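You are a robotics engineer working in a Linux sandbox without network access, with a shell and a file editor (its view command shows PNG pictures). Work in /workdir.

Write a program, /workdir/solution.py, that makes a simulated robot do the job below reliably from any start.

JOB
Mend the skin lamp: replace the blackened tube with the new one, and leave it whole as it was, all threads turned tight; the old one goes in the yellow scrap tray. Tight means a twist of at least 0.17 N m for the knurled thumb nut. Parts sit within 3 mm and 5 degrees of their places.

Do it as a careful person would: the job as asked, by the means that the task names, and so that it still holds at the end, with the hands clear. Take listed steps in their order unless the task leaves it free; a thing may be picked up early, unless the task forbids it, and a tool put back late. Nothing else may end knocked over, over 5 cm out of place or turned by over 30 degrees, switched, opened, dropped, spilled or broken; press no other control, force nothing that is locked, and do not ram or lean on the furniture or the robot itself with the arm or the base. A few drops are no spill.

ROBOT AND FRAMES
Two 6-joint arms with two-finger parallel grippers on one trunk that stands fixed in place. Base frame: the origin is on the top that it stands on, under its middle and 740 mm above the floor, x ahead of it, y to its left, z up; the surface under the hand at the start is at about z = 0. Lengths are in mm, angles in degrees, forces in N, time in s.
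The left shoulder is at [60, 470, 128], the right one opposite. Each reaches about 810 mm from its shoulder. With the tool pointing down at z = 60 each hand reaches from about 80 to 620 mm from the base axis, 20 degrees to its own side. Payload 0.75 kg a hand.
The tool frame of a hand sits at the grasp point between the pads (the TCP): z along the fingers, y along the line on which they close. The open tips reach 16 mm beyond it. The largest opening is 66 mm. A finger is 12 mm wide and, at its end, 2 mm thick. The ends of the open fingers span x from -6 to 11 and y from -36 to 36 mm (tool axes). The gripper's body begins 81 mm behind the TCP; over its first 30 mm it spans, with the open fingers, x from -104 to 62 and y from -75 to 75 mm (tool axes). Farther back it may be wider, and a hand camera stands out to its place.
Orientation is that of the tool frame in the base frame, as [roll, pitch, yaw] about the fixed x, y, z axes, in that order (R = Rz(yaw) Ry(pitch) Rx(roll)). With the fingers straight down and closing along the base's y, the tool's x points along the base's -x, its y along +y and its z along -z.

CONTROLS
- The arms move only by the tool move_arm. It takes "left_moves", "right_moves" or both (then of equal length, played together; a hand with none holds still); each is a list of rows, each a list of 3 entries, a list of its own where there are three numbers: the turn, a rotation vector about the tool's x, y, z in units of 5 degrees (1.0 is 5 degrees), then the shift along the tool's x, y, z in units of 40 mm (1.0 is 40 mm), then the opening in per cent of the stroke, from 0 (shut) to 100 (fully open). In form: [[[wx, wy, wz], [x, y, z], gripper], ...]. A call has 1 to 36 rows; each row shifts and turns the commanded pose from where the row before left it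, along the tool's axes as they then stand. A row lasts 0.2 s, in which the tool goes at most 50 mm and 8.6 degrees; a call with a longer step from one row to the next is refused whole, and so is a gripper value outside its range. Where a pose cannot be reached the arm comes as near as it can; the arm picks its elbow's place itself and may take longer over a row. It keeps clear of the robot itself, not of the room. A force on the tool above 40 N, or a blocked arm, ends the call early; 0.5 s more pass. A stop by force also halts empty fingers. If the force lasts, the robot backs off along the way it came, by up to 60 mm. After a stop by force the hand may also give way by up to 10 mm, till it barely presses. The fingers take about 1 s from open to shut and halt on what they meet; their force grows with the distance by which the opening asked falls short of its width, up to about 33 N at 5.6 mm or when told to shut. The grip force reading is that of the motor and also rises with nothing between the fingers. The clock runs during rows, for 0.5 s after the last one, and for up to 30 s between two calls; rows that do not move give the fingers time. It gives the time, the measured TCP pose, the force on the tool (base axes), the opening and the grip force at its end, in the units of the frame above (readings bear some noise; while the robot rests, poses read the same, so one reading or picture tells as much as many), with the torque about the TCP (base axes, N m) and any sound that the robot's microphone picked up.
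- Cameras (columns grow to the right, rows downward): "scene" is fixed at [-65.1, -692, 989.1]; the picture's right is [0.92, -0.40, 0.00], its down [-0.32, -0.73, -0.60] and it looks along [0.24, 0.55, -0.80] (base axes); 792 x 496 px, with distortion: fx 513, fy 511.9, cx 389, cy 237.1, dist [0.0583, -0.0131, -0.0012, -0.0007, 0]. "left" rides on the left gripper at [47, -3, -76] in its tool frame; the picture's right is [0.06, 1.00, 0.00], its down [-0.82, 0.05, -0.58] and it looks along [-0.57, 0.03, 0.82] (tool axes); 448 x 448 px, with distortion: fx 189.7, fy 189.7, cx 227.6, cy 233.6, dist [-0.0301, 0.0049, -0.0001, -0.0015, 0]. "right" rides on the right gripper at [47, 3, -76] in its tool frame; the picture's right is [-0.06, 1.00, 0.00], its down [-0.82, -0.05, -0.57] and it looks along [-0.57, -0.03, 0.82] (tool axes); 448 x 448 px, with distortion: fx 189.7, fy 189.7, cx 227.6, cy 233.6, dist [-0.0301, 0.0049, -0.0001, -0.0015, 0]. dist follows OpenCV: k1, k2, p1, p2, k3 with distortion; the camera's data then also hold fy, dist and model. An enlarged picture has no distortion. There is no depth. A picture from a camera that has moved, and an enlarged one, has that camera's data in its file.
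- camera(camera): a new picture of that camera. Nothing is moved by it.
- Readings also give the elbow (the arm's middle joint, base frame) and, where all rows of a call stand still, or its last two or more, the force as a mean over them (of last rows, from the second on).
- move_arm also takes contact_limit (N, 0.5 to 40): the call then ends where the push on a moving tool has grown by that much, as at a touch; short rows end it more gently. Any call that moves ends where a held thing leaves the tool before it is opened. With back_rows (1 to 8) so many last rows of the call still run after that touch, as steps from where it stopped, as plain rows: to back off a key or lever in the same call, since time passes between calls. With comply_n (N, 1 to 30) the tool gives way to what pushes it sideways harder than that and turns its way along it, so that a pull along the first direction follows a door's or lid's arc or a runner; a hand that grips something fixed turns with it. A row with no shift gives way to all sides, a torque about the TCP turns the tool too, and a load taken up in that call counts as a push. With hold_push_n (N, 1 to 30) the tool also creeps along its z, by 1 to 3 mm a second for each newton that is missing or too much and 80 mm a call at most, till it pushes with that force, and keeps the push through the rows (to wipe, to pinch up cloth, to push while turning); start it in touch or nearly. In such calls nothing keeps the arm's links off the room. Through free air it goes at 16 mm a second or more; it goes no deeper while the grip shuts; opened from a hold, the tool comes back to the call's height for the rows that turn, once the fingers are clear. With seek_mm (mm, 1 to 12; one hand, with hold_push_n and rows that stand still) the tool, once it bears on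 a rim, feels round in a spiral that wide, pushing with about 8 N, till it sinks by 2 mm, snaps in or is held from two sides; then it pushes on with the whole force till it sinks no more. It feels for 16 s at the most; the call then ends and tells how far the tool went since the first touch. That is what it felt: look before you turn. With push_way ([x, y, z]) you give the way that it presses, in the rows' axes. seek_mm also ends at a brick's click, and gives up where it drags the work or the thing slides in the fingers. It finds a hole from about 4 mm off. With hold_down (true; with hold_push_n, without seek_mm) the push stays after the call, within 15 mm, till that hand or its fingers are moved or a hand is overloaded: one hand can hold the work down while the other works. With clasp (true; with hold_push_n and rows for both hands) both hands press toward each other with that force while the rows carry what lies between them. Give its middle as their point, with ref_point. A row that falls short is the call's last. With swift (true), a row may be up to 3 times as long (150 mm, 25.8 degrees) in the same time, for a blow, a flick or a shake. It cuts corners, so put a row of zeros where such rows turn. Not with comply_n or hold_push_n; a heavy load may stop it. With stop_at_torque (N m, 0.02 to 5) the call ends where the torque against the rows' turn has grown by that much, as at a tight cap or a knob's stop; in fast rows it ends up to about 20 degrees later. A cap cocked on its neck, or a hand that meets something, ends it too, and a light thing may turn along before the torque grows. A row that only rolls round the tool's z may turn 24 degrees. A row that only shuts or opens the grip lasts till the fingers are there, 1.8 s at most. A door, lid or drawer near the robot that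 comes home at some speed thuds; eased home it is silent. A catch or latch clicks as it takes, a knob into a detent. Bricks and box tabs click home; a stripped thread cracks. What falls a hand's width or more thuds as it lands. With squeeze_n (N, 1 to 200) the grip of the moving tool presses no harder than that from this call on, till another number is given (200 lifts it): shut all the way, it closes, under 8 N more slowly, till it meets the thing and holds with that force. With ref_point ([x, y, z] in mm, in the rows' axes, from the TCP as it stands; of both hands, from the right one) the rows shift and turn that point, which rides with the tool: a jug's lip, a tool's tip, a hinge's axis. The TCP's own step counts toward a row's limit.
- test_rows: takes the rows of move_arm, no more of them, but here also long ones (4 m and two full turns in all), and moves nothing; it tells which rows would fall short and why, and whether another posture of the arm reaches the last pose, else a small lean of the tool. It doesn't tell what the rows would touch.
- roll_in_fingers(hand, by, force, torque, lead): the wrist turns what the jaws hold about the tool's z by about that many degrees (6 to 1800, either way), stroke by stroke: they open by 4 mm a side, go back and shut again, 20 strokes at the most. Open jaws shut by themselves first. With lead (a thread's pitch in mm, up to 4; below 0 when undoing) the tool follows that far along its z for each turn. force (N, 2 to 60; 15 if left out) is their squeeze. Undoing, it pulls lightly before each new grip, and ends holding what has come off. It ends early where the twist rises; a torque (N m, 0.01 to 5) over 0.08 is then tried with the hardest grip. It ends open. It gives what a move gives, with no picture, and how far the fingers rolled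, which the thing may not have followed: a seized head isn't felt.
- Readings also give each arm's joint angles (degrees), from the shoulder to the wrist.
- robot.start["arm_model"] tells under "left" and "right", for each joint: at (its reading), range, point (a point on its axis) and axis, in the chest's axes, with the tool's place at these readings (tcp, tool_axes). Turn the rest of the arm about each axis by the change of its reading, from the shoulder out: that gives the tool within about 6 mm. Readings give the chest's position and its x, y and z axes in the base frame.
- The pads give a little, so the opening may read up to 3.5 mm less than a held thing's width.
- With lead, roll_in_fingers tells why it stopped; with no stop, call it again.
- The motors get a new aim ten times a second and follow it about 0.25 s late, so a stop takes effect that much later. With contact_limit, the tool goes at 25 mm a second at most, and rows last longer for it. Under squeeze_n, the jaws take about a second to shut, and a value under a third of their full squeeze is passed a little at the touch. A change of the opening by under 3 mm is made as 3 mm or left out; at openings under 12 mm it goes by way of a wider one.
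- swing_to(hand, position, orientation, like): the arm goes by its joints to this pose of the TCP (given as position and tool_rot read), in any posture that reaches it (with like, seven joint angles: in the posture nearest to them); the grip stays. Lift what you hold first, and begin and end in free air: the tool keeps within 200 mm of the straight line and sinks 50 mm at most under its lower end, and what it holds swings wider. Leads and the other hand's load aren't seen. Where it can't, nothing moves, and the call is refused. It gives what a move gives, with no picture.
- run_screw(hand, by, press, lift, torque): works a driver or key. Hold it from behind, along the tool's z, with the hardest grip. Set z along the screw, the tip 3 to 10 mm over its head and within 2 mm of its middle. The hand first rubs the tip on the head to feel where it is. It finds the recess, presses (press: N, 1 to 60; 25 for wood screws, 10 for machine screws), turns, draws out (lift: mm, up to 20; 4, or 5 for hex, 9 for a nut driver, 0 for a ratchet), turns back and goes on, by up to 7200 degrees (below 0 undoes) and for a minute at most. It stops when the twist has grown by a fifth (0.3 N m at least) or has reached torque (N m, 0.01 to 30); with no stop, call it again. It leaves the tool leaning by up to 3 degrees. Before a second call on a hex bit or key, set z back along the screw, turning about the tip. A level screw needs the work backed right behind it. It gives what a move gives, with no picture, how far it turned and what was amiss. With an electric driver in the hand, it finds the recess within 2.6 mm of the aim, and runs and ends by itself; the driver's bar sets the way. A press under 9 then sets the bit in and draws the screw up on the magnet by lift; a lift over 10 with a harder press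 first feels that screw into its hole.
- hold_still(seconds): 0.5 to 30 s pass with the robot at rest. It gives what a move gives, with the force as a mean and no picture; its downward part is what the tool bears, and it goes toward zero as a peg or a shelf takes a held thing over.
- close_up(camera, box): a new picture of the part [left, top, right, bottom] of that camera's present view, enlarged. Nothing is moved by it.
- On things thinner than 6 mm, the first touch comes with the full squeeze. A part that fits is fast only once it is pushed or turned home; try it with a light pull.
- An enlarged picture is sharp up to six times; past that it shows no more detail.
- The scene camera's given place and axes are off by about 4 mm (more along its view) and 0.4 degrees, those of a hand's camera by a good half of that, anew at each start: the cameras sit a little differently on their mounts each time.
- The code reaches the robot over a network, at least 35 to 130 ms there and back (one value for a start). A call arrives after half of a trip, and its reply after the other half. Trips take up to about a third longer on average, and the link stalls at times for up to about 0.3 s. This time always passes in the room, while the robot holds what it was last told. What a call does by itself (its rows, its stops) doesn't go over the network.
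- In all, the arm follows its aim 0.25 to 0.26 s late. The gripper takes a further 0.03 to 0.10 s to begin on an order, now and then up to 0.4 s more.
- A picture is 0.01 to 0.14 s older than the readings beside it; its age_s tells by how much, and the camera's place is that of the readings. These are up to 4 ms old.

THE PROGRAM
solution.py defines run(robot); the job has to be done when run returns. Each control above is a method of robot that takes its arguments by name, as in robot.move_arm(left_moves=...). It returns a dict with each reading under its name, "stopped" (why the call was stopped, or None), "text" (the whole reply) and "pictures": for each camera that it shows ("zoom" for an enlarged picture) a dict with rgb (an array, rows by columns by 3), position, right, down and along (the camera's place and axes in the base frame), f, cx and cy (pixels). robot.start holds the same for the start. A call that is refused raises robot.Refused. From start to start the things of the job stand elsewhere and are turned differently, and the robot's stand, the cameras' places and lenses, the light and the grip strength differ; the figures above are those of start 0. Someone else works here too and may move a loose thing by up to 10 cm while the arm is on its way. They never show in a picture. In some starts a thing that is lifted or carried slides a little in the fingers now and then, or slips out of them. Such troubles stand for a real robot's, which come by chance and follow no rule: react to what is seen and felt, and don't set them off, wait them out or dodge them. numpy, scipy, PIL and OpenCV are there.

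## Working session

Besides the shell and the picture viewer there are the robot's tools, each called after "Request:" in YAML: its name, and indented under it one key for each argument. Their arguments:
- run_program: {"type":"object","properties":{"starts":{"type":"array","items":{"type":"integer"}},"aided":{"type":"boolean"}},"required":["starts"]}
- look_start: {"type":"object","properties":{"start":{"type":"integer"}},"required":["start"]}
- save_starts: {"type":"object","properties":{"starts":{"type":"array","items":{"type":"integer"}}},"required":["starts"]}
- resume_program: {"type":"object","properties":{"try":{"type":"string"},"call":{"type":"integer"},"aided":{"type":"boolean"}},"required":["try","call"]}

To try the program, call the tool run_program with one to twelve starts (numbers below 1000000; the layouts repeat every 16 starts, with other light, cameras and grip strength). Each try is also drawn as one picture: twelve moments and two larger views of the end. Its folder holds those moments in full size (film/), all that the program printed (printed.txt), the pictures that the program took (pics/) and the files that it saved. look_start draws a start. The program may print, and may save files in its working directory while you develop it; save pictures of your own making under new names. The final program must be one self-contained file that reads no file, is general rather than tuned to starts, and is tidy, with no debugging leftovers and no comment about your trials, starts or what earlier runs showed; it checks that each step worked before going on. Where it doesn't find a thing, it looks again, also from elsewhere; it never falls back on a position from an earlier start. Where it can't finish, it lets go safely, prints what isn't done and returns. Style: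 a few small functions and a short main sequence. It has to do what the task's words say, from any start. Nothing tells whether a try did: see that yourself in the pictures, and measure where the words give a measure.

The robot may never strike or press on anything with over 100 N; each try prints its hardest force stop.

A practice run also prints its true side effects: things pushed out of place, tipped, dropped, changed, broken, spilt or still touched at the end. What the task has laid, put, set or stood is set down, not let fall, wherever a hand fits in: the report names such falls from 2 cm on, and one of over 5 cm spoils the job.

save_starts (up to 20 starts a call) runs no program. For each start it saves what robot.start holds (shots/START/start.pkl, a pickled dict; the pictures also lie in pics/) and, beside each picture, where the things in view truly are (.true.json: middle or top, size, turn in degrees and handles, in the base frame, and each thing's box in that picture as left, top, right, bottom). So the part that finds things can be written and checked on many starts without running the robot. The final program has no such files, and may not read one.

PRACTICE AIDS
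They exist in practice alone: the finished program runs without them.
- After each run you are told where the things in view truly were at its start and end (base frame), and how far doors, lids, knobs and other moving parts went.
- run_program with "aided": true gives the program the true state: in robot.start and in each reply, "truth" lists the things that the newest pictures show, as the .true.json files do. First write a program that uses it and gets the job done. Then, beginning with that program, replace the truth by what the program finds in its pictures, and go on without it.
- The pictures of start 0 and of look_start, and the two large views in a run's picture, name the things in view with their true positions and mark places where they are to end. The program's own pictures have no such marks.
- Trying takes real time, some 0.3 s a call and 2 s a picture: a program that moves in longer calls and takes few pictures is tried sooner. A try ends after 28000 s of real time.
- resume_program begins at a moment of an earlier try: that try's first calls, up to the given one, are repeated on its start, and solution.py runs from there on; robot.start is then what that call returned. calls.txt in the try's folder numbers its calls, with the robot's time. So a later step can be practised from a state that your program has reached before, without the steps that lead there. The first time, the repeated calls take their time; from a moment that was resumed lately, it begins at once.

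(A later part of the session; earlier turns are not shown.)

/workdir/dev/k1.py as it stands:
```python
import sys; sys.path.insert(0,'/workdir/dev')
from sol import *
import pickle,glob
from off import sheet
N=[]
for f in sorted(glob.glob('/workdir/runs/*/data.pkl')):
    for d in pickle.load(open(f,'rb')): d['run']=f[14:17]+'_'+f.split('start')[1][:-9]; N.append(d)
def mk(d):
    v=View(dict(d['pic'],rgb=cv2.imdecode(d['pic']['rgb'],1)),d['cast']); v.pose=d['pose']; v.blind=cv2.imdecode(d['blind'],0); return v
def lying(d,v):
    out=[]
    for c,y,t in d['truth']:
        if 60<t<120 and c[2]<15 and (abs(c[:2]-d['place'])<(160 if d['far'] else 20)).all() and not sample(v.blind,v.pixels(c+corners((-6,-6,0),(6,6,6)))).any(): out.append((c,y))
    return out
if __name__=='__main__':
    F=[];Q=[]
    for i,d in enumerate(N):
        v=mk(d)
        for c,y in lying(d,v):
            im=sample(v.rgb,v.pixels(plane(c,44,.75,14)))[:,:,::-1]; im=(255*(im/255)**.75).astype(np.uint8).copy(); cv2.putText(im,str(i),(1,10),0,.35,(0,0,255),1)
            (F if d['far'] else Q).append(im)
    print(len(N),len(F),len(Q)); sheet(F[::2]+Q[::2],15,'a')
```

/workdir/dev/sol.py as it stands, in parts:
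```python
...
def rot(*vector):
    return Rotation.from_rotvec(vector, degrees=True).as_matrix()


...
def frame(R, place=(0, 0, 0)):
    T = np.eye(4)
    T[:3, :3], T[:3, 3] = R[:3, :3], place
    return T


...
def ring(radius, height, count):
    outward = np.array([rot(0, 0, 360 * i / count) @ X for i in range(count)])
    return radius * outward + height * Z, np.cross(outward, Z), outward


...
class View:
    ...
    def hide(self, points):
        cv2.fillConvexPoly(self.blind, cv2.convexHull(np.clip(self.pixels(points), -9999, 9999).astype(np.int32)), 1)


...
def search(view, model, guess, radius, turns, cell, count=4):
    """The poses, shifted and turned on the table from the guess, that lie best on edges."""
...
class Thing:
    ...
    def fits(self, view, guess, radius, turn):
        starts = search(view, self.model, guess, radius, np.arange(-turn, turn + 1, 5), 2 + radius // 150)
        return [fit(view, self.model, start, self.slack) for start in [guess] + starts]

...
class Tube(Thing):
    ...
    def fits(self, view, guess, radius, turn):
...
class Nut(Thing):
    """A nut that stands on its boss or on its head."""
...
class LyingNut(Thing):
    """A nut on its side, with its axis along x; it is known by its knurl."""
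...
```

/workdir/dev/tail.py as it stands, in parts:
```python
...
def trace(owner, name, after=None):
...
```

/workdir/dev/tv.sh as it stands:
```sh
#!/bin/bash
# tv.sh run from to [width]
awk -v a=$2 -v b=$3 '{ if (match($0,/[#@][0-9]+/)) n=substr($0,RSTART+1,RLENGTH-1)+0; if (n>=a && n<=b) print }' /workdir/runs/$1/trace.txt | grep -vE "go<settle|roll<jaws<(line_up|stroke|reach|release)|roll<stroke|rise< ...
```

Request:
run_program:
  starts: [33,34,37,39,40,43,45,47]
  aided: true

```text
start 33: the program ran to its end; ended at 690 s after 359 calls; force stops 0; side effects: none; picture: runs/039_start33/film.png
truly, at the start (base frame, mm): lamp front cover middle [134.0, -130.0, 43.0], turned -90.0 degrees; white tube middle [84.0, -130.0, 30.0], turned -90.0 degrees; new tube middle [304.0, -340.0, 8.0], turned -91.0 degrees; knurled thumb nut middle [134.0, -43.0, 53.0], turned -90.0 degrees; knurled thumb nut middle [134.0, -217.0, 53.0], turned -90.0 degrees; blackened tube middle [184.0, -130.0, 30.0], turned -90.0 degrees; yellow scrap tray top [254.0, 160.0, 4.0], turned -90.0 degrees; lens tissue box middle [559.0, 420.0, 25.0], turned -79.0 degrees; tube packing rest middle [254.0, -470.0, 10.0], turned -90.0 degrees; leaflet middle [442.0, -153.0, 133.0], turned -86.0 degrees; yellow scrap tray middle [254.0, 160.0, 14.0], turned -90.0 degrees; skin lamp body middle [134.0, -198.0, 28.0], turned -90.0 degrees; drying beads tub middle [559.0, 800.0, 45.0], turned -102.0 degrees
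truly, at the end (base frame, mm): lamp front cover middle [129.0, -123.0, 43.0], turned -88.0 degrees; white tube middle [79.0, -125.0, 30.0], turned -88.0 degrees; new tube middle [304.0, -340.0, 8.0], turned -91.0 degrees; knurled thumb nut middle [185.0, 19.0, 8.0], turned -153.0 degrees; knurled thumb nut middle [171.0, -252.0, 8.0], turned -89.0 degrees; blackened tube middle [179.0, -122.0, 30.0], turned -88.0 degrees; yellow scrap tray top [254.0, 160.0, 4.0], turned -90.0 degrees; tube packing rest middle [254.0, -470.0, 10.0], turned -90.0 degrees; lens tissue box middle [559.0, 420.0, 25.0], turned -79.0 degrees; leaflet middle [442.0, -153.0, 133.0], turned -86.0 degrees; yellow scrap tray middle [254.0, 160.0, 14.0], turned -90.0 degrees
take_off_nut: the nut slipped out of the fingers
take_off_nut: the nut isn't on its stud
take_off_nut: the lying nut isn't where it was
take_off_nut: the lying nut isn't where it was
take_off_nut: the lying nut isn't where it was
take_off_nut: the lying nut isn't where it was
take_off_nut: something is in the way of the fingers
take_off_nut: something is in the way of the fingers
take_off_nut: something is in the way of the fingers
take_off_nut: something is in the way of the fingers
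Not done: take_off_nut, run_down_nut, tighten_nut, run_down_nut, tighten_nut
calls 359 real 528

start 34: the program ran to its end; ended at 1576 s after 810 calls; force stops 0; side effects: none; picture: runs/039_start34/film.png
truly, at the start (base frame, mm): lamp front cover middle [134.0, -130.0, 43.0], turned -90.0 degrees; white tube middle [84.0, -130.0, 30.0], turned -90.0 degrees; new tube middle [313.0, -467.0, 11.0], turned 177.0 degrees; knurled thumb nut middle [134.0, -43.0, 53.0], turned -90.0 degrees; knurled thumb nut middle [134.0, -217.0, 53.0], turned -90.0 degrees; blackened tube middle [184.0, -130.0, 30.0], turned -90.0 degrees; yellow scrap tray top [254.0, 160.0, 4.0], turned -90.0 degrees; yellow scrap tray middle [254.0, 160.0, 14.0], turned -90.0 degrees; leaflet middle [463.0, -195.0, 133.0], turned -78.0 degrees; skin lamp body middle [134.0, -198.0, 28.0], turned -90.0 degrees; tube packing rest middle [269.0, -473.0, 10.0], turned -99.0 degrees
truly, at the end (base frame, mm): lamp front cover middle [153.0, -153.0, 43.0], turned -93.0 degrees; white tube middle [103.0, -150.0, 30.0], turned -93.0 degrees; new tube middle [316.0, -468.0, 11.0], turned 173.0 degrees; knurled thumb nut middle [158.0, -66.0, 53.0], turned -157.0 degrees; knurled thumb nut middle [148.0, -239.0, 53.0], turned 10.0 degrees; blackened tube middle [203.0, -155.0, 30.0], turned -93.0 degrees; yellow scrap tray top [254.0, 160.0, 4.0], turned -90.0 degrees; tube packing rest middle [271.0, -472.0, 10.0], turned -99.0 degrees; lens tissue box middle [559.0, 420.0, 25.0], turned -79.0 degrees; leaflet middle [463.0, -195.0, 133.0], turned -78.0 degrees; skin lamp body middle [149.0, -220.0, 28.0], turned -93.0 degrees; yellow scrap tray middle [254.0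, 160.0, 14.0], turned -90.0 degrees
take_off_nut: the nut slipped out of the fingers
take_off_nut: the nut isn't on its stud
run_down_nut: the nut slipped out of the fingers
run_down_nut: the nut isn't on its stud
run_down_nut: something is in the way of the fingers
run_down_nut: the fingers shut to 0.0 mm instead of 24 mm
The lamp is mended.
calls 810 real 1240

start 37: the program ran to its end; ended at 1773 s after 878 calls; force stops 3, the hardest at 69 N; side effects: none; picture: runs/039_start37/film.png
truly, at the start (base frame, mm): lamp front cover middle [134.0, -130.0, 43.0], turned -90.0 degrees; white tube middle [84.0, -130.0, 30.0], turned -90.0 degrees; new tube middle [265.0, -341.0, 8.0], turned 86.0 degrees; knurled thumb nut middle [134.0, -43.0, 53.0], turned -90.0 degrees; knurled thumb nut middle [134.0, -217.0, 53.0], turned -90.0 degrees; blackened tube middle [184.0, -130.0, 30.0], turned -90.0 degrees; yellow scrap tray top [254.0, 160.0, 4.0], turned -90.0 degrees; lens tissue box middle [559.0, 420.0, 25.0], turned -79.0 degrees; leaflet middle [452.0, -223.0, 133.0], turned -102.0 degrees; tube packing rest middle [219.0, -477.0, 10.0], turned -98.0 degrees; skin lamp body middle [134.0, -198.0, 28.0], turned -90.0 degrees; yellow scrap tray middle [254.0, 160.0, 14.0], turned -90.0 degrees; drying beads tub middle [559.0, 800.0, 45.0], turned -102.0 degrees
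truly, at the end (base frame, mm): lamp front cover middle [133.0, -142.0, 43.0], turned -89.0 degrees; white tube middle [83.0, -141.0, 30.0], turned -90.0 degrees; knurled thumb nut middle [133.0, -54.0, 53.0], turned 10.0 degrees; yellow scrap tray top [254.0, 160.0, 4.0], turned -90.0 degrees; tube packing rest middle [192.0, -457.0, 10.0], turned -90.0 degrees; leaflet middle [218.0, -184.0, 70.0], turned -108.0 degrees; lens tissue box middle [559.0, 420.0, 25.0], turned -79.0 degrees; yellow scrap tray middle [254.0, 160.0, 14.0], turned -90.0 degrees
take_off_nut: the nut slipped out of the fingers
take_off_nut: the nut isn't on its stud
run_down_nut: something is in the way of the fingers
run_down_nut: something is in the way of the fingers
run_down_nut: the nut slipped out of the fingers
run_down_nut: the lying nut isn't where it was
run_down_nut: the lying nut isn't where it was
run_down_nut: stopped in row 22 (right hand): the force on the tool passed its limit at 51 N (the readings are from after the stop); the commanded pose is now the measured one
run_down_nut: stopped in row 27 (right hand): the force on the tool passed its limit at 54 N (the readings are from after the stop); the commanded pose is now the measured one
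run_down_nut: stopped in row 7 (right hand): the force on the tool passed its limit at 69 N (the readings are from after the stop); the commanded pose is now the measured one
run_down_nut: stopped in row 14 (right hand): the arm was blocked (hand on something outside); the commanded pose is now the measured one
run_down_nut: the lying nut isn't where it was
Not done: run_down_nut, tighten_nut
calls 878 real 1372

start 39: the program ran to its end; ended at 1104 s after 572 calls; force stops 0; side effects: none; picture: runs/039_start39/film.png
truly, at the start (base frame, mm): lamp front cover middle [134.0, -130.0, 43.0], turned -90.0 degrees; white tube middle [84.0, -130.0, 30.0], turned -90.0 degrees; new tube middle [298.0, -407.0, 12.0], turned -154.0 degrees; knurled thumb nut middle [134.0, -43.0, 53.0], turned -90.0 degrees; knurled thumb nut middle [134.0, -217.0, 53.0], turned -90.0 degrees; blackened tube middle [184.0, -130.0, 30.0], turned -90.0 degrees; yellow scrap tray top [254.0, 160.0, 4.0], turned -90.0 degrees; tube packing rest middle [315.0, -374.0, 10.0], turned -93.0 degrees; leaflet middle [494.0, -112.0, 133.0], turned -81.0 degrees; yellow scrap tray middle [254.0, 160.0, 14.0], turned -90.0 degrees; skin lamp body middle [134.0, -198.0, 28.0], turned -90.0 degrees
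truly, at the end (base frame, mm): lamp front cover middle [132.0, -143.0, 43.0], turned -90.0 degrees; white tube middle [82.0, -142.0, 30.0], turned -90.0 degrees; new tube middle [298.0, -407.0, 12.0], turned -154.0 degrees; knurled thumb nut middle [133.0, -55.0, 53.0], turned 34.0 degrees; knurled thumb nut middle [202.0, -455.0, 12.0], turned -100.0 degrees; blackened tube middle [182.0, -143.0, 30.0], turned -90.0 degrees; yellow scrap tray top [254.0, 160.0, 4.0], turned -90.0 degrees; tube packing rest middle [315.0, -374.0, 10.0], turned -93.0 degrees; lens tissue box middle [559.0, 420.0, 25.0], turned -79.0 degrees; yellow scrap tray middle [254.0, 160.0, 14.0], turned -90.0 degrees
take_off_nut: the nut slipped out of the fingers
take_off_nut: the nut isn't on its stud
take_off_nut: the nut slipped out of the fingers
run_down_nut: the nut slipped out of the fingers
run_down_nut: the nut isn't on its stud
run_down_nut: the nut slipped out of the fingers
run_down_nut: the nut isn't where it was
run_down_nut: the right arm can't get there
run_down_nut: the right arm can't get there
run_down_nut: the right arm can't get there
run_down_nut: the right arm can't get there
run_down_nut: the right arm can't get there
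run_down_nut: the right arm can't get there
Not done: run_down_nut, tighten_nut
calls 572 real 837

start 40: the program ran to its end; ended at 2376 s after 1159 calls; force stops 0; side effects: none; picture: runs/039_start40/film.png
truly, at the start (base frame, mm): lamp front cover middle [134.0, -130.0, 43.0], turned -90.0 degrees; white tube middle [84.0, -130.0, 30.0], turned -90.0 degrees; new tube middle [350.0, -358.0, 10.0], turned 24.0 degrees; knurled thumb nut middle [134.0, -43.0, 53.0], turned -90.0 degrees; knurled thumb nut middle [134.0, -217.0, 53.0], turned -90.0 degrees; blackened tube middle [184.0, -130.0, 30.0], turned -90.0 degrees; yellow scrap tray top [254.0, 160.0, 4.0], turned -90.0 degrees; lens tissue box middle [559.0, 420.0, 25.0], turned -79.0 degrees; tube packing rest middle [266.0, -400.0, 10.0], turned -79.0 degrees; skin lamp body middle [134.0, -198.0, 28.0], turned -90.0 degrees; yellow scrap tray middle [254.0, 160.0, 14.0], turned -90.0 degrees; leaflet middle [495.0, -86.0, 133.0], turned -89.0 degrees; drying beads tub middle [559.0, 800.0, 45.0], turned -102.0 degrees
truly, at the end (base frame, mm): lamp front cover middle [133.0, -141.0, 43.0], turned -89.0 degrees; white tube middle [83.0, -141.0, 30.0], turned -89.0 degrees; new tube middle [350.0, -358.0, 10.0], turned 24.0 degrees; knurled thumb nut middle [131.0, -53.0, 53.0], turned -87.0 degrees; knurled thumb nut middle [456.0, -859.0, 12.0], turned 133.0 degrees; blackened tube middle [183.0, -140.0, 30.0], turned -89.0 degrees; yellow scrap tray top [254.0, 160.0, 4.0], turned -90.0 degrees; tube packing rest middle [266.0, -400.0, 10.0], turned -79.0 degrees; lens tissue box middle [559.0, 420.0, 25.0], turned -79.0 degrees; yellow scrap tray middle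 [254.0, 160.0, 14.0], turned -90.0 degrees
take_off_nut: the nut slipped out of the fingers
take_off_nut: the nut isn't on its stud
run_down_nut: the nut slipped out of the fingers
run_down_nut: the nut isn't on its stud
run_down_nut: something is in the way of the fingers
run_down_nut: something is in the way of the fingers
run_down_nut: something is in the way of the fingers
run_down_nut: the lying nut slipped out of the fingers
run_down_nut: the lying nut slipped out of the fingers
run_down_nut: the nut can't be found
run_down_nut: the nut can't be found
run_down_nut: the nut can't be found
Not done: run_down_nut, tighten_nut
calls 1159 real 1785

start 43: the program ran to its end; ended at 1641 s after 851 calls; force stops 0; side effects: none; picture: runs/039_start43/film.png
truly, at the start (base frame, mm): lamp front cover middle [134.0, -130.0, 43.0], turned -90.0 degrees; white tube middle [84.0, -130.0, 30.0], turned -90.0 degrees; new tube middle [296.0, -394.0, 10.0], turned -90.0 degrees; knurled thumb nut middle [134.0, -43.0, 53.0], turned -90.0 degrees; knurled thumb nut middle [134.0, -217.0, 53.0], turned -90.0 degrees; blackened tube middle [184.0, -130.0, 30.0], turned -90.0 degrees; yellow scrap tray top [254.0, 160.0, 4.0], turned -90.0 degrees; yellow scrap tray middle [254.0, 160.0, 14.0], turned -90.0 degrees; tube packing rest middle [275.0, -460.0, 10.0], turned -67.0 degrees; leaflet middle [473.0, -198.0, 133.0], turned -97.0 degrees; skin lamp body middle [134.0, -198.0, 28.0], turned -90.0 degrees
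truly, at the end (base frame, mm): lamp front cover middle [128.0, -148.0, 43.0], turned -88.0 degrees; white tube middle [78.0, -150.0, 30.0], turned -87.0 degrees; new tube middle [296.0, -394.0, 10.0], turned -90.0 degrees; knurled thumb nut middle [124.0, -60.0, 53.0], turned 111.0 degrees; knurled thumb nut middle [133.0, -234.0, 53.0], turned -80.0 degrees; blackened tube middle [178.0, -145.0, 30.0], turned -87.0 degrees; yellow scrap tray top [254.0, 160.0, 4.0], turned -90.0 degrees; tube packing rest middle [275.0, -460.0, 10.0], turned -67.0 degrees; lens tissue box middle [559.0, 420.0, 25.0], turned -79.0 degrees; leaflet middle [473.0, -198.0, 133.0], turned -97.0 degrees; yellow scrap tray middle [254.0, 160.0, 14.0], turned -90.0 degrees; skin lamp body middle [132.0, -215.0, 28.0], turned -87.0 degrees
take_off_nut: the nut slipped out of the fingers
take_off_nut: the nut isn't on its stud
run_down_nut: the nut slipped out of the fingers
run_down_nut: the nut isn't on its stud
run_down_nut: something is in the way of the fingers
The lamp is mended.
calls 851 real 1322

start 45: the program ran to its end; ended at 2248 s after 1115 calls; force stops 2, the hardest at 60 N; side effects: w lens tissue box was pushed out of place; picture: runs/039_start45/film.png
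truly, at the start (base frame, mm): lamp front cover middle [134.0, -130.0, 43.0], turned -90.0 degrees; white tube middle [84.0, -130.0, 30.0], turned -90.0 degrees; new tube middle [325.0, -401.0, 8.0], turned 81.0 degrees; knurled thumb nut middle [134.0, -43.0, 53.0], turned -90.0 degrees; knurled thumb nut middle [134.0, -217.0, 53.0], turned -90.0 degrees; blackened tube middle [184.0, -130.0, 30.0], turned -90.0 degrees; yellow scrap tray top [254.0, 160.0, 4.0], turned -90.0 degrees; tube packing rest middle [254.0, -470.0, 10.0], turned -90.0 degrees; lens tissue box middle [559.0, 420.0, 25.0], turned -79.0 degrees; leaflet middle [482.0, -243.0, 133.0], turned -96.0 degrees; skin lamp body middle [134.0, -198.0, 28.0], turned -90.0 degrees; yellow scrap tray middle [254.0, 160.0, 14.0], turned -90.0 degrees; drying beads tub middle [559.0, 800.0, 45.0], turned -102.0 degrees
truly, at the end (base frame, mm): lamp front cover middle [133.0, -136.0, 43.0], turned -89.0 degrees; white tube middle [83.0, -137.0, 30.0], turned -89.0 degrees; new tube middle [325.0, -401.0, 8.0], turned 81.0 degrees; knurled thumb nut middle [1.0, 140.0, 12.0], turned 117.0 degrees; knurled thumb nut middle [217.0, -283.0, 8.0], turned -157.0 degrees; blackened tube middle [183.0, -136.0, 30.0], turned -89.0 degrees; yellow scrap tray top [254.0, 160.0, 4.0], turned -90.0 degrees; tube packing rest middle [254.0, -470.0, 10.0], turned -90.0 degrees; leaflet middle [482.0, -243.0, 133.0], turned -96.0 degrees; lens tissue box middle [520.0, 358.0, 25.0], turned -92.0 degrees; yellow scrap tray middle [254.0, 160.0, 14.0], turned -90.0 degrees
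run_down_nut: the nut slipped out of the fingers
run_down_nut: the nut isn't on its stud
run_down_nut: something is in the way of the fingers
run_down_nut: something is in the way of the fingers
run_down_nut: stopped in row 31 (left hand): the force on the tool passed its limit at 50 N (the readings are from after the stop); the commanded pose is now the measured one
run_down_nut: stopped in row 12 (left hand): the force on the tool passed its limit at 60 N (the readings are from after the stop); the commanded pose is now the measured one
run_down_nut: something is in the way of the fingers
run_down_nut: something is in the way of the fingers
run_down_nut: the hand doesn't come to rest over the lying nut
run_down_nut: the nut isn't where it was
Not done: run_down_nut, tighten_nut, run_down_nut, tighten_nut
calls 1115 real 1687

start 47: the program ran to its end; ended at 690 s after 348 calls; force stops 5, the hardest at 51 N; side effects: none; picture: runs/039_start47/film.png
truly, at the start (base frame, mm): lamp front cover middle [134.0, -130.0, 43.0], turned -90.0 degrees; white tube middle [84.0, -130.0, 30.0], turned -90.0 degrees; new tube middle [304.0, -391.0, 16.0], turned 78.0 degrees; knurled thumb nut middle [134.0, -43.0, 53.0], turned -90.0 degrees; knurled thumb nut middle [134.0, -217.0, 53.0], turned -90.0 degrees; blackened tube middle [184.0, -130.0, 30.0], turned -90.0 degrees; yellow scrap tray top [254.0, 160.0, 4.0], turned -90.0 degrees; lens tissue box middle [559.0, 420.0, 25.0], turned -79.0 degrees; leaflet middle [475.0, -283.0, 133.0], turned -94.0 degrees; tube packing rest middle [286.0, -497.0, 10.0], turned -97.0 degrees; skin lamp body middle [134.0, -197.0, 28.0], turned -90.0 degrees; yellow scrap tray middle [254.0, 160.0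, 14.0], turned -90.0 degrees; drying beads tub middle [559.0, 800.0, 45.0], turned -102.0 degrees
truly, at the end (base frame, mm): lamp front cover middle [134.0, -134.0, 43.0], turned -90.0 degrees; white tube middle [84.0, -135.0, 30.0], turned -90.0 degrees; new tube middle [294.0, -395.0, 21.0], turned 80.0 degrees; knurled thumb nut middle [124.0, -70.0, 60.0], turned 114.0 degrees; knurled thumb nut middle [135.0, -221.0, 53.0], turned -90.0 degrees; blackened tube middle [184.0, -134.0, 30.0], turned -90.0 degrees; yellow scrap tray top [254.0, 160.0, 4.0], turned -90.0 degrees; leaflet middle [421.0, -514.0, 150.0], turned 141.0 degrees; tube packing rest middle [279.0, -505.0, 10.0], turned -96.0 degrees; lens tissue box middle [559.0, 420.0, 25.0], turned -79.0 degrees; yellow scrap tray middle [254.0, 160.0, 14.0], turned -90.0 degrees
take_off_nut: the nut slipped out of the fingers
take_off_nut: the nut isn't on its stud
take_off_nut: the lying nut isn't where it was
take_off_nut: stopped in row 28 (right hand): the force on the tool passed its limit at 51 N (the readings are from after the stop); the commanded pose is now the measured one
take_off_nut: stopped in row 10 (right hand): the force on the tool passed its limit at 51 N (the readings are from after the stop); the commanded pose is now the measured one
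take_off_nut: stopped in row 9 (right hand): the force on the tool passed its limit at 40 N (the readings are from after the stop); the commanded pose is now the measured one
take_off_nut: stopped in row 27 (right hand): the force on the tool passed its limit at 51 N (the readings are from after the stop); the commanded pose is now the measured one
take_off_nut: stopped in row 36 (right hand): the force on the tool passed its limit at 40 N (the readings are from after the stop); the commanded pose is now the measured one
take_off_nut: the fingers shut to 0.0 mm instead of 16 mm
take_off_nut: the hand doesn't come to rest over the lying nut
Not done: take_off_nut, take_off_nut, run_down_nut, tighten_nut, run_down_nut, tighten_nut
calls 348 real 532
```

```bash
cd /workdir && cat > dev/nr.py <<'EOF'
import re,sys,ast
for r in sys.argv[1:]:
    r,*rng=r.split(':'); print('=====',r); last=None; out=''
    for l in open(f'/workdir/runs/{r}/trace.txt'):
        l=l.rstrip(); n=re.search(r'[#@](\d+)',l)
        if n: cur=int(n.group(1))
        if rng and not int(rng[0])<=cur<=int(rng[1]): continue
        m=re.match(r'  @(\d+) (lying nut|nut) (\d+) (None|\[.*?\]) (\[.*?\]) (\[.*\])$',l)
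        if m and m.group(3)=='170' and m.group(4)!='None':
            p=ast.literal_eval(m.group(4)); t=[(*map(int,x[0]),x[2]) for x in ast.literal_eval(m.group(6)) if x[0][2]!=53]
            out+=f" @{m.group(1)}{m.group(2)[0].upper()}({p[0]:.0f},{p[1]:.0f},{p[2]:.0f}){ast.literal_eval(m.group(5))[0][1]}"+(f" T{t}".replace(' ','') if t!=last else ''); last=t
        elif l.startswith('DROP'): out+=' '+re.sub(r'\.\d+','',l)
        elif l.startswith('  short') and float(l.split()[1])>4.5: out+=' s'+l.split()[1]
        elif 'go<lower<reach' in l and 'move_nut' in l or 'go<drag' in l: out+=' drag' if 'drag' in l else ''
        elif l.startswith('!!'): print(out,'!!',re.sub(r'.*\(.(the )?(.{0,22}).*#',r'\2 #',l)); out=''
    print(out)
EOF
python dev/nr.py 039_start{33,34,37,39,40,43,45,47}
```

```text
===== 039_start33
 DROP nut [ 158  -247.     95] !! nut slipped out of the #152
 !! nut isn't on its stud" #165
 @176L(162,-258,0)0.42T[(185,19,8,0),(156,-248,43,66)] !! lying nut isn't where  #182
 @192L(157,-254,0)0.36 !! lying nut isn't where  #198
 @208L(157,-255,0)0.37 !! lying nut isn't where  #214
 @225L(158,-255,0)0.37 !! lying nut isn't where  #231
 @241L(157,-255,0)0.36 s48.5 !! something is in the wa #262
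 @273N(165,-257,42)0.46T[(185,19,8,0),(171,-252,8,0)] @273N(171,-260,3)0.91 s7.1 drag @294N(172,-260,4)1.0 s41.3 !! something is in the wa #307
 @318N(171,-259,4)0.99 s36.1 !! something is in the wa #330
 @341N(170,-260,3)0.97 s30.5 !! something is in the wa #353

===== 039_start34
 DROP nut [ 132  -224    91] !! nut slipped out of the #150
 !! nut isn't on its stud" #165
 @175N(58,-256,43)0.5T[] @175N(54,-261,-4)0.76 @198N(293,-734,42)0.4T[(195,15,8,0),(301,-732,8,180)] @198N(299,-734,-1)0.65 s5.5 @243L(296,-725,0)0.44T[(195,15,8,0),(299,-729,12,90)] @264N(295,-727,-2)0.8T[(195,15,8,0),(297,-728,8,0)] s6.3 DROP nut [167 -21  88] !! nut slipped out of the #322
 !! nut isn't on its stud" #332
 @340L(144,-17,0)0.27T[(144,-11,12,90),(218,-289,8,0)] @375N(241,-459,1)0.38T[(205,16,12,90),(218,-289,8,0)] s14.9 !! something is in the wa #386
 @412L(208,19,0)0.47 drag @446N(180,8,44)0.4T[(191,13,8,180),(218,-289,8,0)] @446N(190,10,4)0.61 @472N(170,57,4)0.65T[(167,60,8,180),(218,-289,8,0)] @497N(298,-734,44)0.49T[] @497N(304,-735,-2)0.66 @535L(299,-722,0)0.44T[(300,-728,12,90),(218,-289,8,0)] @556N(296,-728,-3)0.84T[(297,-730,8,0),(218,-289,8,0)] s6.5 !! fingers shut to 0.0 mm #622

===== 039_start37
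 DROP nut [ 136  -227    94] !! nut slipped out of the #151
 !! nut isn't on its stud" #166
 @176N(235,-261,46)0.45T[(193,15,8,0),(253,-260,8,180)] @176N(254,-267,-1)0.51 @202N(298,-731,-2)0.41T[] s4.9 @245L(292,-723,0)0.36T[(193,15,8,0),(293,-728,12,90)] @269N(290,-727,-5)0.54T[(193,15,8,0),(289,-728,8,0)] s10.7 s4.6 !! something is in the wa #452
 s4.9 !! something is in the wa #470
 @478N(223,-323,-4)0.55T[(223,-320,8,0)] DROP nut [ 219  -322    51] !! nut slipped out of the #497
 @506N(196,-281,-0)1.0T[] drag @590L(428,-383,0)0.17T[(182,-145,46,180)] !! lying nut isn't where  #595
 @662L(514,-384,0)0.2 !! lying nut isn't where  #667
 @679L(556,-426,0)0.23 !! he readings are from a #683
 @689L(552,-404,0)0.21 !! he readings are from a #693
 !! he readings are from a #696
 !! and on something outsi #699
 @865L(524,426,0)0.1 !! lying nut isn't where  #873

===== 039_start39
 DROP nut [151  -17   96] !! nut slipped out of the #86
 !! nut isn't on its stud" #97
 @107N(114,27,-2)0.94T[(118,24,8,0)] !! nut slipped out of the #122
 @132N(112,29,-1)0.95T[(118,26,8,0)] drag @151N(111,26,-1)1.0T[(118,23,8,0)] @175N(190,23,-2)0.84T[(196,21,8,0)] @198N(300,-736,-4)0.85T[(304,-733,8,0)] s7.1 DROP nut [ 179  -264    92] !! nut slipped out of the #422
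 !! nut isn't on its stud" #434
 @442N(176,-273,-2)0.91T[(185,-276,8,0)] !! nut slipped out of the #455
 @463N(220,-433,0)0.49T[(202,-455,12,90)] !! nut isn't where it was #468
 @476L(197,-452,0)0.34 !! right arm can't get th #483
 @491L(198,-452,0)0.37 !! right arm can't get th #503
 @511L(198,-452,0)0.38 !! right arm can't get th #519
 @527L(198,-452,0)0.37 !! right arm can't get th #535
 @543L(199,-452,0)0.37 !! right arm can't get th #551
 @559L(198,-452,0)0.38 !! right arm can't get th #567

===== 039_start40
 DROP nut [159.    -5.    95] !! nut slipped out of the #88
 !! nut isn't on its stud" #99
 @109N(161,-7,2)0.86T[(161,-12,8,0)] @136N(180,57,-1)0.8T[(180,51,8,0)] @159N(299,-745,-3)0.75T[(301,-739,8,0)] s9.9 DROP nut [ 205  -272.     90] !! nut slipped out of the #400
 !! nut isn't on its stud" #409
 @418N(172,-305,42)0.49T[] @418N(182,-315,2)0.61 @443N(301,-747,-4)0.6T[(304,-740,8,180)] s4.6 !! something is in the wa #474
 @482N(296,-745,-4)0.57T[] s4.9 !! something is in the wa #513
 @521N(296,-742,-3)0.6T[(299,-737,8,180)] s5.5 !! something is in the wa #546
 @554N(293,-742,-4)0.62T[(297,-736,8,180)] @594L(301,-745,0)0.3T[(307,-741,12,90)] !! lying nut slipped out  #607
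 @615L(247,-784,0)0.45T[(253,-781,12,90)] !! lying nut slipped out  #629
 @681N(551,469,47)0.64T[(456,-859,12,90)] @797N(551,468,46)0.58 !! nut can't be found",)  #806
 @856N(551,469,47)0.57 @914N(551,469,46)0.56 @972N(551,469,46)0.6 !! nut can't be found",)  #981
 @1031N(551,469,47)0.63 @1089N(550,469,46)0.62 @1147N(552,468,47)0.6 !! nut can't be found",)  #1156

===== 039_start43
 DROP nut [ 134  -232    90] !! nut slipped out of the #154
 !! nut isn't on its stud" #169
 @179L(101,-297,0)0.25T[(198,11,8,0),(103,-293,12,90)] @206L(300,-704,0)0.45T[(198,11,8,0),(298,-711,12,90)] s5.6 @233N(288,-694,-1)0.66T[(198,11,8,0),(284,-704,8,180)] s12.6 @280L(291,-698,0)0.46T[(198,11,8,0),(288,-711,12,90)] s5.6 @305N(287,-696,-3)0.79T[(198,11,8,0),(283,-705,8,0)] s6.7 DROP nut [202    0   42] !! nut slipped out of the #360
 !! nut isn't on its stud" #380
 @388L(171,-24,0)0.47T[(163,-16,12,90),(213,-297,8,0)] s44.2 !! something is in the wa #402
 @410L(167,-22,0)0.47 drag @435L(206,22,0)0.43T[(199,30,12,90),(213,-297,8,0)] @460L(304,-704,0)0.44T[(301,-711,12,90),(213,-297,8,0)] s5.6 @486N(290,-695,-3)0.68T[(284,-705,8,180),(213,-297,8,0)] s11.9 @536L(292,-695,0)0.47T[(287,-708,12,90),(213,-297,8,0)] s5.6 @560N(289,-697,-4)0.84T[(283,-706,8,0),(213,-297,8,0)] s6.3 s5.5 s5.4 s5.4 s4.8
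===== 039_start45
 s5.3 DROP nut [176   18   87] !! nut slipped out of the #176
 !! nut isn't on its stud" #185
 @353L(536,402,0)0.11T[(1,140,12,90),(217,-283,8,0)] s46.3 !! something is in the wa #373
 @410N(550,446,47)0.55 @468N(550,446,47)0.54 @468L(583,376,0)0.18 s24.0 !! something is in the wa #488
 @525N(549,446,47)0.53 @583L(582,376,0)0.18 !! he readings are from a #589
 @624N(549,445,47)0.53 @682N(567,382,46)0.51 @682L(581,378,0)0.2 !! he readings are from a #686
 @721N(549,446,48)0.53 @779N(549,446,48)0.53 @779L(582,377,0)0.19 s46.9 !! something is in the wa #800
 @837N(545,448,47)0.55 @895L(576,378,0)0.19 s24.8 !! something is in the wa #914
 @951N(543,448,47)0.54 @1009N(543,448,47)0.55 @1009L(575,380,0)0.19 !! hand doesn't come to r #1046
 @1087N(522,389,49)0.53 @1102N(472,658,-1)0.39 !! nut isn't where it was #1110

===== 039_start47
 DROP nut [127.   -43   85] !! nut slipped out of the #89
 !! nut isn't on its stud" #100
 @125L(441,-436,0)0.2T[(124,-70,60,131)] !! lying nut isn't where  #130
 @141L(537,-479,0)0.21 !! he readings are from a #145
 @153L(553,-440,0)0.23 !! he readings are from a #157
 @165L(554,-454,0)0.24 !! he readings are from a #169
 @177L(554,-450,0)0.24 !! he readings are from a #181
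 @195L(304,-618,0)0.26 !! he readings are from a #199
 @274L(442,-352,0)0.22 !! fingers shut to 0.0 mm #303
 @313L(521,-468,0)0.25 !! hand doesn't come to r #343
```

```bash
cd /workdir && for a in "039_start39 116 122" "039_start39 449 455" "039_start40 602 607" "039_start40 624 629" "039_start37 447 452" "039_start34 616 622" "039_start37 514 522"; do echo "-- $a"; dev/tv.sh $a 125 | grep -v "^==" | tail -8; done
```

```text
-- 039_start39 116 122
 @117 nut 20 [119.2,21.9,0,-0.1,0.2,-105] [(80,1)] [([118,24,8],-46,0),([135,-222,53],-90,0)]
 lined nut [ 1.16 -0.51 -0.99 0.02 0.03 -0.04] sag 0 
#119 l go<lower<reach [121,22.3,19.8] J -35.0 F [-0.3,-2.8,4.9] w 38.0 L6 
 short 0.3 [ 1.86 0.19 0.31 -0.29 0.01 0.19]
#120 l roll<jaws<move_nut [120.6,22.8,19.3] J -35.1 F [-0.1,1.1,5.3] w 23.8 
#121 l roll<jaws<grip [120.6,22.8,19.3] J -35.1 F [0.2,1.6,6.2] w 23.8 
#122 l go<travel<slipping [119.9,25.8,85.3] w 0.0 row 6 the held thing left the tool; 
!! TROUBLE ('the nut slipped out of the fingers',) #122
-- 039_start39 449 455
 @450 nut 20 [184.4,-270.3,0.1,-0.2,0.3,150] [(80,1)] [([133,-56,53],34,0),([185,-276,8],-158,0)]
 lined nut [-0.21 -0.22 0.59 0.44 0.21 0.24] sag 4.1 
#452 r go<lower<reach [184.1,-272.6,22.2] J -127.2 F [0.8,1,-4.2] w 38.0 L6 row 22 T 
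 short -1.4 [-0.51 -2.32 -1.41 -0.05 0.48 -0.18]
#453 r roll<jaws<move_nut [183.7,-272.4,22.7] J -126.8 F [2.6,1.5,-0.6] w 23.7 
#454 r roll<jaws<grip [183.7,-272.4,22.7] J -126.8 F [2.7,2.2,1] w 23.7 
#455 r go<travel<slipping [181.2,-274.5,102.1] w 0.0 row 6 the held thing left the tool; 
!! TROUBLE ('the nut slipped out of the fingers',) #455
-- 039_start40 602 607
 @602 lying nut 20 [306.4,-742.6,0,0,0,18] [(0,0.39),(0,-0.03)] [([131,-53,53],-87,0),([307,-741,12],-72,90)]
 lined lying nut [-0.24 0.72 -1.18 0.06 0.24 0.14] sag 1.3 
#604 r go<lower<reach [314.4,-740,16.5] J -39.0 F [1.8,-0.5,3.5] w 38.0 L6 
 short -0.7 [ 0.56 0.12 -0.68 0.4 -0.28 0.11]
#605 r roll<jaws<move_nut [313.7,-740.8,15.4] J -38.6 F [3.1,-1.9,3.7] w 23.8 
#606 r roll<jaws<grip [313.7,-740.8,15.4] J -38.6 F [1.4,-1.5,4.1] w 23.8 
#607 r go<travel<slipping [294.3,-742.7,51.7] w 0.0 row 18 the held thing left the tool; 
!! TROUBLE ('the lying nut slipped out of the fingers',) #607
-- 039_start40 624 629
 @624 lying nut 20 [250.9,-786.1,0,-0,0,-60.5] [(0,0.4),(0,0.01)] [([131,-53,53],-87,0),([253,-781,12],-61,90)]
 lined lying nut [-0.56 0.84 -0.13 -0.2 -0.12 0.09] sag 1.3 
#626 r go<lower<reach [250.7,-786.5,20.7] J 4.5 F [0.3,-1,-0.6] w 37.6 L6 row 21 T 
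 short -0.0 [-0.06 -0.66 -0.03 0.11 -0.05 0.13]
#627 r roll<jaws<move_nut [248.1,-787.2,20.6] J 5.2 F [0.2,-3.5,0.7] w 15.6 
#628 r roll<jaws<grip [248.1,-787.1,20.6] J 4.9 F [-0.2,-1.1,0.2] w 15.6 
#629 r go<travel<slipping [300.8,-738.8,98.5] w 0.0 row 11 the held thing left the tool; 
!! TROUBLE ('the lying nut slipped out of the fingers',) #629
-- 039_start37 447 452
 @448 nut 20 [223.3,-318.9,-7,0,0,89.9] [(40,0.5)] [([133,-54,53],10,0),([223,-320,8],29,0)]
 lined nut [-0.17 -0.08 -1.17 0.25 -0.01 -0.1 ] sag 1.9 
#450 r go<lower<reach [223.9,-315.4,16.5] J -48.6 F [1.7,1.4,2.6] w 33.5 L6 row 11 T 
#451 r go<lower<reach [223.9,-315.4,16.5] J -48.6 F [0.2,0.5,2.9] w 33.7 L8 row 3 T 
#452 r go<lower<reach [223.9,-315.4,16.5] J -48.6 F [-0.4,0.3,4.7] w 33.5 L11 row 4 T 
 short 4.6 [ 0.63 0.52 4.63 0.25 -0.01 -0.1 ]
!! TROUBLE ('something is in the way of the fingers',) #452
-- 039_start34 616 622
#618 r roll<jaws<grip [131.3,-52.2,63] J -135.1 F [-0.6,-3.5,0.9] w 23.7 
#622 r roll<jaws<grip [132.6,-55.1,63.4] J -134.7 F [0.3,1.6,-0.1] w 0.0 
!! TROUBLE ('the fingers shut to 0.0 mm instead of 24 mm',) #622
-- 039_start37 514 522
 @516 nut 20 [196.6,-280.8,3,-0,0,165] [(46,0.57)] []
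 lined nut [-0.77 -0.54 -1.55 -0.05 0.11 0. ] sag 1.9 
#518 r go<lower<reach [196.8,-280.9,36] J -144.6 F [-0.3,0.8,-2.4] w 0.0 L6 row 23 T 
 short -3.3 [-2.07 0.46 -3.25 -0.24 0.37 -0.14]
#519 r go<drag_nut<stand_up_nut [247.8,-295.5,34.9] J -148.9 F [-6.5,-1.9,2] w 0.0 L15 
#521 r go<rise<release [247.8,-295.8,94.3] w 2.7 
#522 l go<travel<slipping [300.3,469.5,319.6] w 66.0 
```

```bash
cd /workdir && for f in runs/0{2[0-9],3[0-9]}_*/trace.txt; do n=$(grep -c "left the tool" $f); c=$(grep -c "jaws<grip" $f); [ $n -gt 0 ] && echo "$(echo $f | sed -E 's/runs.(...)_start([0-9]+).*/\1_\2/') $(grep 'left the tool' $f | sed -E 's/ *#[0-9]+ [0-9.]+ (.) go<([a-z_<]+) \[([-0-9]+)[^,]*, ([-0-9]+)[^,]*, ([0-9]+).*(row [0-9]+).*/\2(\3,\4,\5)\6/' | tr '\n' ' ')"; done; ls -d runs/0{2[0-9],3[0-9]}_*/trace.txt | wc -l; sed -n '/#612 /,/#628 /p' runs/039_start34/trace.txt | sed -E 's/, /,/g' | cut -c1-170
```

```text
021_36 travel<set_down(269,-129,95)row 12 
021_37 travel<set_down(131,-146,136)row 5 
021_40 travel<set_down(131,-128,138)row 5 
024_45 lower<set_down(303,-740,76)row 1 
025_33 travel<set_down(191,12,99)row 9 
025_37 settle<line_up(134,-48,82)row 3 settle<line_up(132,-60,107)row 3 settle<line_up(133,-65,120)row 6 
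025_39 travel<set_down(153,-224,144)row 9 
025_43 travel<set_down(221,-295,95)row 10 rise<pick_cover(136,-146,106)row 14 
026_33 rise<scrap_tube(180,-100,71)row 4 
026_43 travel<slipping(88,76,105)row 12 
027_33 travel<slipping(278,-699,78)row 5 
030_102 travel<slipping(179,-98,93)row 6 
035_40 travel<slipping(186,26,84)row 7 
036_33 rise<pick_cover(297,-713,92)row 16 travel<line_up(190,10,82)row 6 
036_34 rise<pick_cover(131,-135,107)row 14 
036_37 travel<set_down(212,-285,96)row 10 
038_43 travel<set_down(213,-297,98)row 6 
038_45 travel<set_down(202,-266,91)row 9 
039_39 travel<slipping(119,25,85)row 6 travel<slipping(181,-274,102)row 6 
039_40 travel<slipping(294,-742,51)row 18 travel<slipping(300,-738,98)row 11 
110
  #612 1216.4 r roll<jaws<stroke [132.3,-50.9,68.6] J 154.1 F [1.3,2.3,4.0] Mz -0.06 w 33.5   
  #613 1219.7 r roll<stroke<run_down_nut [132.1,-51.6,66.2] J -135.2 F [-0.1,0.4,2.5] Mz 0.04 w 33.5   
  #614 1220.7 r roll<jaws<grip [131.2,-51.6,66.3] J -135.2 F [-1.4,-5.5,0.5] Mz -0.03 w 23.1   
  #615 1226.4 r roll<stroke<run_down_nut [134.0,-51.7,65.1] J 134.4 F [0.7,-5.5,2.5] Mz 0.0 w 22.9 {'stop_at_torque': 0.15,'hold_push_n': 5}  
  #616 1227.4 r roll<jaws<stroke [132.0,-51.2,64.3] J 135.0 F [0.3,1.1,4.1] Mz -0.06 w 34.1   
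  #617 1230.4 r roll<stroke<run_down_nut [131.7,-52.3,63.0] J -134.9 F [0.6,2.5,2.4] Mz 0.04 w 34.1   
  #618 1231.4 r roll<jaws<grip [131.3,-52.2,63.0] J -135.1 F [-0.6,-3.5,0.9] Mz 0.01 w 23.7   
  #619 1237.8 r roll<stroke<run_down_nut [134.5,-53.5,63.1] J 116.0 F [-0.7,1.2,0.0] Mz -0.06 w 23.4 {'stop_at_torque': 0.15} row 17 the torque grew by the amount  
  #620 1239.2 r roll<jaws<stroke [134.5,-53.5,63.1] J 115.2 F [-0.2,1.0,1.2] Mz 0.0 w 33.5   
  #621 1242.0 r roll<stroke<run_down_nut [127.1,-54.3,63.4] J -134.1 F [-1.9,5.0,2.4] Mz -0.08 w 33.5   
  #622 1243.4 r roll<jaws<grip [132.6,-55.1,63.4] J -134.7 F [0.3,1.6,-0.1] Mz -0.05 w 0.0   
!! TROUBLE ('the fingers shut to 0.0 mm instead of 24 mm',) #622
  #623 1245.4 l go<travel<slipping [300.9,470.1,320.0] J -0.2 F [3.4,0.2,4.3] Mz -0.05 w 35.9   
  #624 1246.4 r roll<jaws<release [133.0,-55.2,63.5] J -134.7 F [-0.5,1.7,0.1] Mz -0.08 w 6.0   
  #625 1248.8 r go<rise<release [133.0,-56.4,96.1] J -134.7 F [0.7,1.9,-6.7] Mz -0.04 w 6.0   
== run_down_nut [87] #625
== straddle_nut [87] #625
  #626 1250.4 r roll<jaws<line_up [133.2,-56.2,97.3] J -134.8 F [0.5,4.5,-4.5] Mz -0.02 w 65.8   
  #627 1258.4 r go<travel<slipping [133.6,-51.6,105.5] J 84.8 F [0.0,1.8,-2.7] Mz 0.02 w 65.8   
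  #628 1261.4 r go<travel<slipping [133.2,-50.5,111.7] J 153.7 F [-2.0,-11.1,-3.2] Mz 0.02 w 65.8   
```

```bash
cd /workdir && dev/tv.sh 039_start34 596 611 170 | tail -14; dev/tv.sh 039_start34 629 632 170 | head -4; cat runs/0{28,3[0-9]}_*/trace.txt | grep -A3 "^== straddle\|lined lamp" | grep -o "sag [-0-9.]* held \[0.0, 0.0, 0.0" | awk '{print int($2+10.5)-10}' | sort -n | uniq -c | tr '\n' ';'
```

```text
 @598 lamp 20 [126.9,-136.8,0,0.1,-0.1,86.7] [(171,0.72),(21,0.1)] [([135,-203,28],-89,0)]
 @600 nut 10 [132,-50.3,59.9,0.3,0.1,-74.7] [(63,1)] [([133,-49,68],-134,0),([218,-289,8],30,0)]
 @600 lamp 20 [126.8,-137.4,0.2,-0.2,0,86.7] [(173,0.71),(28,0.11)] [([135,-203,28],-89,0)]
 lined lamp [ 0.13 0.37 0.68 -0.12 -0.23 0.12] sag 3.0 held [0.8,0,16,-0.4,-0.4,179.5]
#601 r go<lower<put_on_nut [132.6,-50.8,69.4] J 154.1 F [-0.8,-3.2,-1.9] w 23.4 L6 row 7 T 
 short -0.6 [ 0.43 0.77 -0.62 -0.05 -0.11 0.22]
#603 r go<rise<release [132.2,-53.4,99.2] w 35.6 
== straddle_nut [87] #603
 @607 lamp 20 [126.8,-137.3,-0.3,0.1,0.1,86.8] [(306,0.74),(30,0.09)] [([135,-203,28],-89,0)]
 lined lamp [-0.27 0.59 2.25 0.28 -0.35 -0.23] sag 2.9 
 @608 nut 3 [132.1,-49.9,50.7,0.1,0.1,86.8] [(71,0.89)] [([133,-49,59],-135,0),([218,-289,8],30,0)]
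#610 r go<lower<reach [132.5,-49.9,70.9] J 154.1 F [0.9,0.9,4.9] w 33.5 L6 
#611 r go<lower<reach [132.3,-50.8,68.6] J 154.1 F [0.6,0.8,3.8] w 33.5 L8 
 short -0.3 [ 0.43 -0.21 -0.25 0. -0.11 -0.13]
 @629 lamp 20 None [(282,0.64),(109,0.25)] [([150,-210,28],-95,0)]
 @629 lamp 110 [149.2,-146.4,0.2,0.1,0.1,82] [(279,0.64),(153,0.32)] [([150,-210,28],-95,0)]
#630 r go<travel<slipping [161.4,-57.8,108.3] w 65.8 
 @631 lamp 20 [150.3,-144.6,-0.1,-0,-0.1,82] [(314,0.72),(38,0.11)] [([150,-210,28],-95,0)]
      3 -9;      1 -8;      2 -7;      4 -6;      7 -5;     16 -3;     36 -2;     76 -1;     47 0;     75 1;     78 2;     50 3;     22 4;     26 5;      1 6;
```

```bash
cd /workdir && cat > dev/sz.py <<'EOF'
import re,glob,sys,numpy as np
R={'undo_nut':[],'run_down_nut':[]}
for f in sorted(glob.glob('runs/*/trace.txt')):
    if int(f.split('/')[1][:3])<int(sys.argv[1]): continue
    cur=None
    for l in open(f):
        m=re.search(r'sag ([-0-9.]+)',l)
        if m: sag=float(m.group(1)); cur=None
        m=re.search(r'r roll<stroke<(\w+) \[[-0-9.]+, [-0-9.]+, ([-0-9.]+)\]',l)
        if m:
            if cur is None: cur=[]; R[m.group(1)].append((f,cur))
            cur.append(float(m.group(2))-sag)
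for k,v in R.items():
    A=np.array([c[:16] for f,c in v if len(c)>=16]); print(k,len(A))
    for q in (0,5,50,95,100): print(q,np.percentile(A,q,axis=0).round(1).tolist())
EOF
python dev/sz.py 27
```

```text
undo_nut 124
0 [61.8, 61.6, 60.3, 60.7, 61.3, 62.0, 61.9, 62.8, 62.8, 63.6, 63.6, 64.6, 65.2, 65.7, 65.7, 66.9]
5 [63.2, 62.2, 61.3, 61.9, 62.0, 62.6, 63.1, 63.7, 64.3, 65.0, 65.5, 66.0, 66.3, 66.9, 67.1, 67.5]
50 [64.7, 64.0, 63.2, 63.9, 64.1, 64.8, 65.4, 66.0, 66.5, 67.2, 67.2, 67.7, 67.7, 68.2, 68.2, 68.6]
95 [66.1, 65.6, 65.4, 66.0, 66.1, 66.7, 67.1, 67.6, 67.8, 68.3, 68.4, 69.0, 68.9, 69.5, 69.3, 69.8]
100 [67.5, 66.1, 66.1, 66.8, 66.9, 67.3, 67.8, 68.2, 68.6, 69.0, 69.2, 69.6, 69.5, 70.1, 70.3, 70.7]
run_down_nut 63
0 [62.0, 61.0, 60.5, 60.4, 60.4, 60.2, 60.3, 60.2, 60.4, 60.5, 60.6, 60.7, 61.2, 61.2, 61.6, 61.6]
5 [63.2, 62.0, 61.1, 60.7, 60.7, 60.5, 60.8, 60.5, 60.9, 60.8, 61.4, 61.4, 61.4, 61.6, 62.0, 61.9]
50 [64.7, 63.5, 62.9, 62.5, 62.6, 62.2, 62.4, 62.4, 63.3, 63.2, 64.1, 64.1, 64.7, 65.0, 65.5, 65.5]
95 [66.6, 65.4, 65.0, 64.7, 64.9, 65.0, 65.7, 65.5, 65.9, 66.2, 66.6, 66.5, 66.6, 66.6, 66.9, 66.8]
100 [67.4, 66.4, 66.4, 66.0, 66.1, 66.0, 66.2, 66.1, 66.9, 66.8, 66.9, 66.9, 67.0, 67.2, 67.3, 67.1]
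```

```bash
cd /workdir && grep -h "out of reach" runs/039_start39/trace.txt | sed -E 's/J .*row [0-9]+ \(//' | cut -c1-190; cd dev; cat > k7.py <<'EOF'
from k1 import *
A=[];B=[];n=0
for i,d in enumerate(N):
    if not d['far'] or norm(d['place']-d['lamp'][:2,3])>240 or i%2: continue
    v=mk(d); n+=1
    lamp=d['lamp'] if d['seen_lamp'] is None else d['seen_lamp']
    v.hide(np.r_[ring(62,0,12)[0],ring(62,40,12)[0]])
    for nut,out in ((LyingNut(),A),(Nut(),B)):
        for f in nut.fits(v,frame(rot(0,0,90),(*d['place'],45)),170,0):
            p=(inv(lamp)@f.pose)[:2,3]
            if (abs(p)<(94,70)).all() and f.count>=nut.count: out.append((round(float(f.share),2),i,p.round().astype(int).tolist()))
print(n,sorted(A)[::-1][:12]); print(sorted(B)[::-1][:12])
EOF
time python k7.py
```

```text
  #482 937.4 r go<settle<line_up [194.2, -451.5, 105.0] row 1: the arm would meet the robot's body; short by 11.0 mm and 1.0 degrees)"]
  #502 973.4 r go<settle<line_up [197.3, -465.5, 103.2] row 4: the arm would meet the robot's body; short by 3.0 mm and 1.0 degrees)"]
  #518 1002.0 r go<settle<line_up [198.8, -449.9, 105.1] row 1: the arm would meet the robot's body; short by 10.0 mm and 1.0 degrees)"]
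  #534 1032.0 r go<settle<line_up [196.7, -442.8, 104.4] row 4: the arm would meet the robot's body; short by 4.0 mm and 1.0 degrees)"]
  #550 1061.7 r go<settle<line_up [197.0, -452.6, 105.4] row 1: the arm would meet the robot's body; short by 9.0 mm and 1.0 degrees)"]
  #566 1091.0 r go<settle<line_up [199.8, -453.5, 104.3] row 1: the arm would meet the robot's body; short by 8.0 mm and 1.0 degrees)"]
89 [(0.14, 356, [54, -46]), (0.14, 116, [43, -49]), (0.13, 202, [-54, -43]), (0.13, 116, [-51, -48]), (0.13, 42, [45, -43]), (0.12, 218, [46, -43]), (0.12, 132, [-49, -43]), (0.12, 100, [43, -44]), (0.11, 236, [-59, -46]), (0.11, 230, [44, -43]), (0.11, 230, [-48, -42]), (0.11, 136, [53, -49])]
[]
real	0m43.044s
user	0m42.402s
sys	0m1.384s
```

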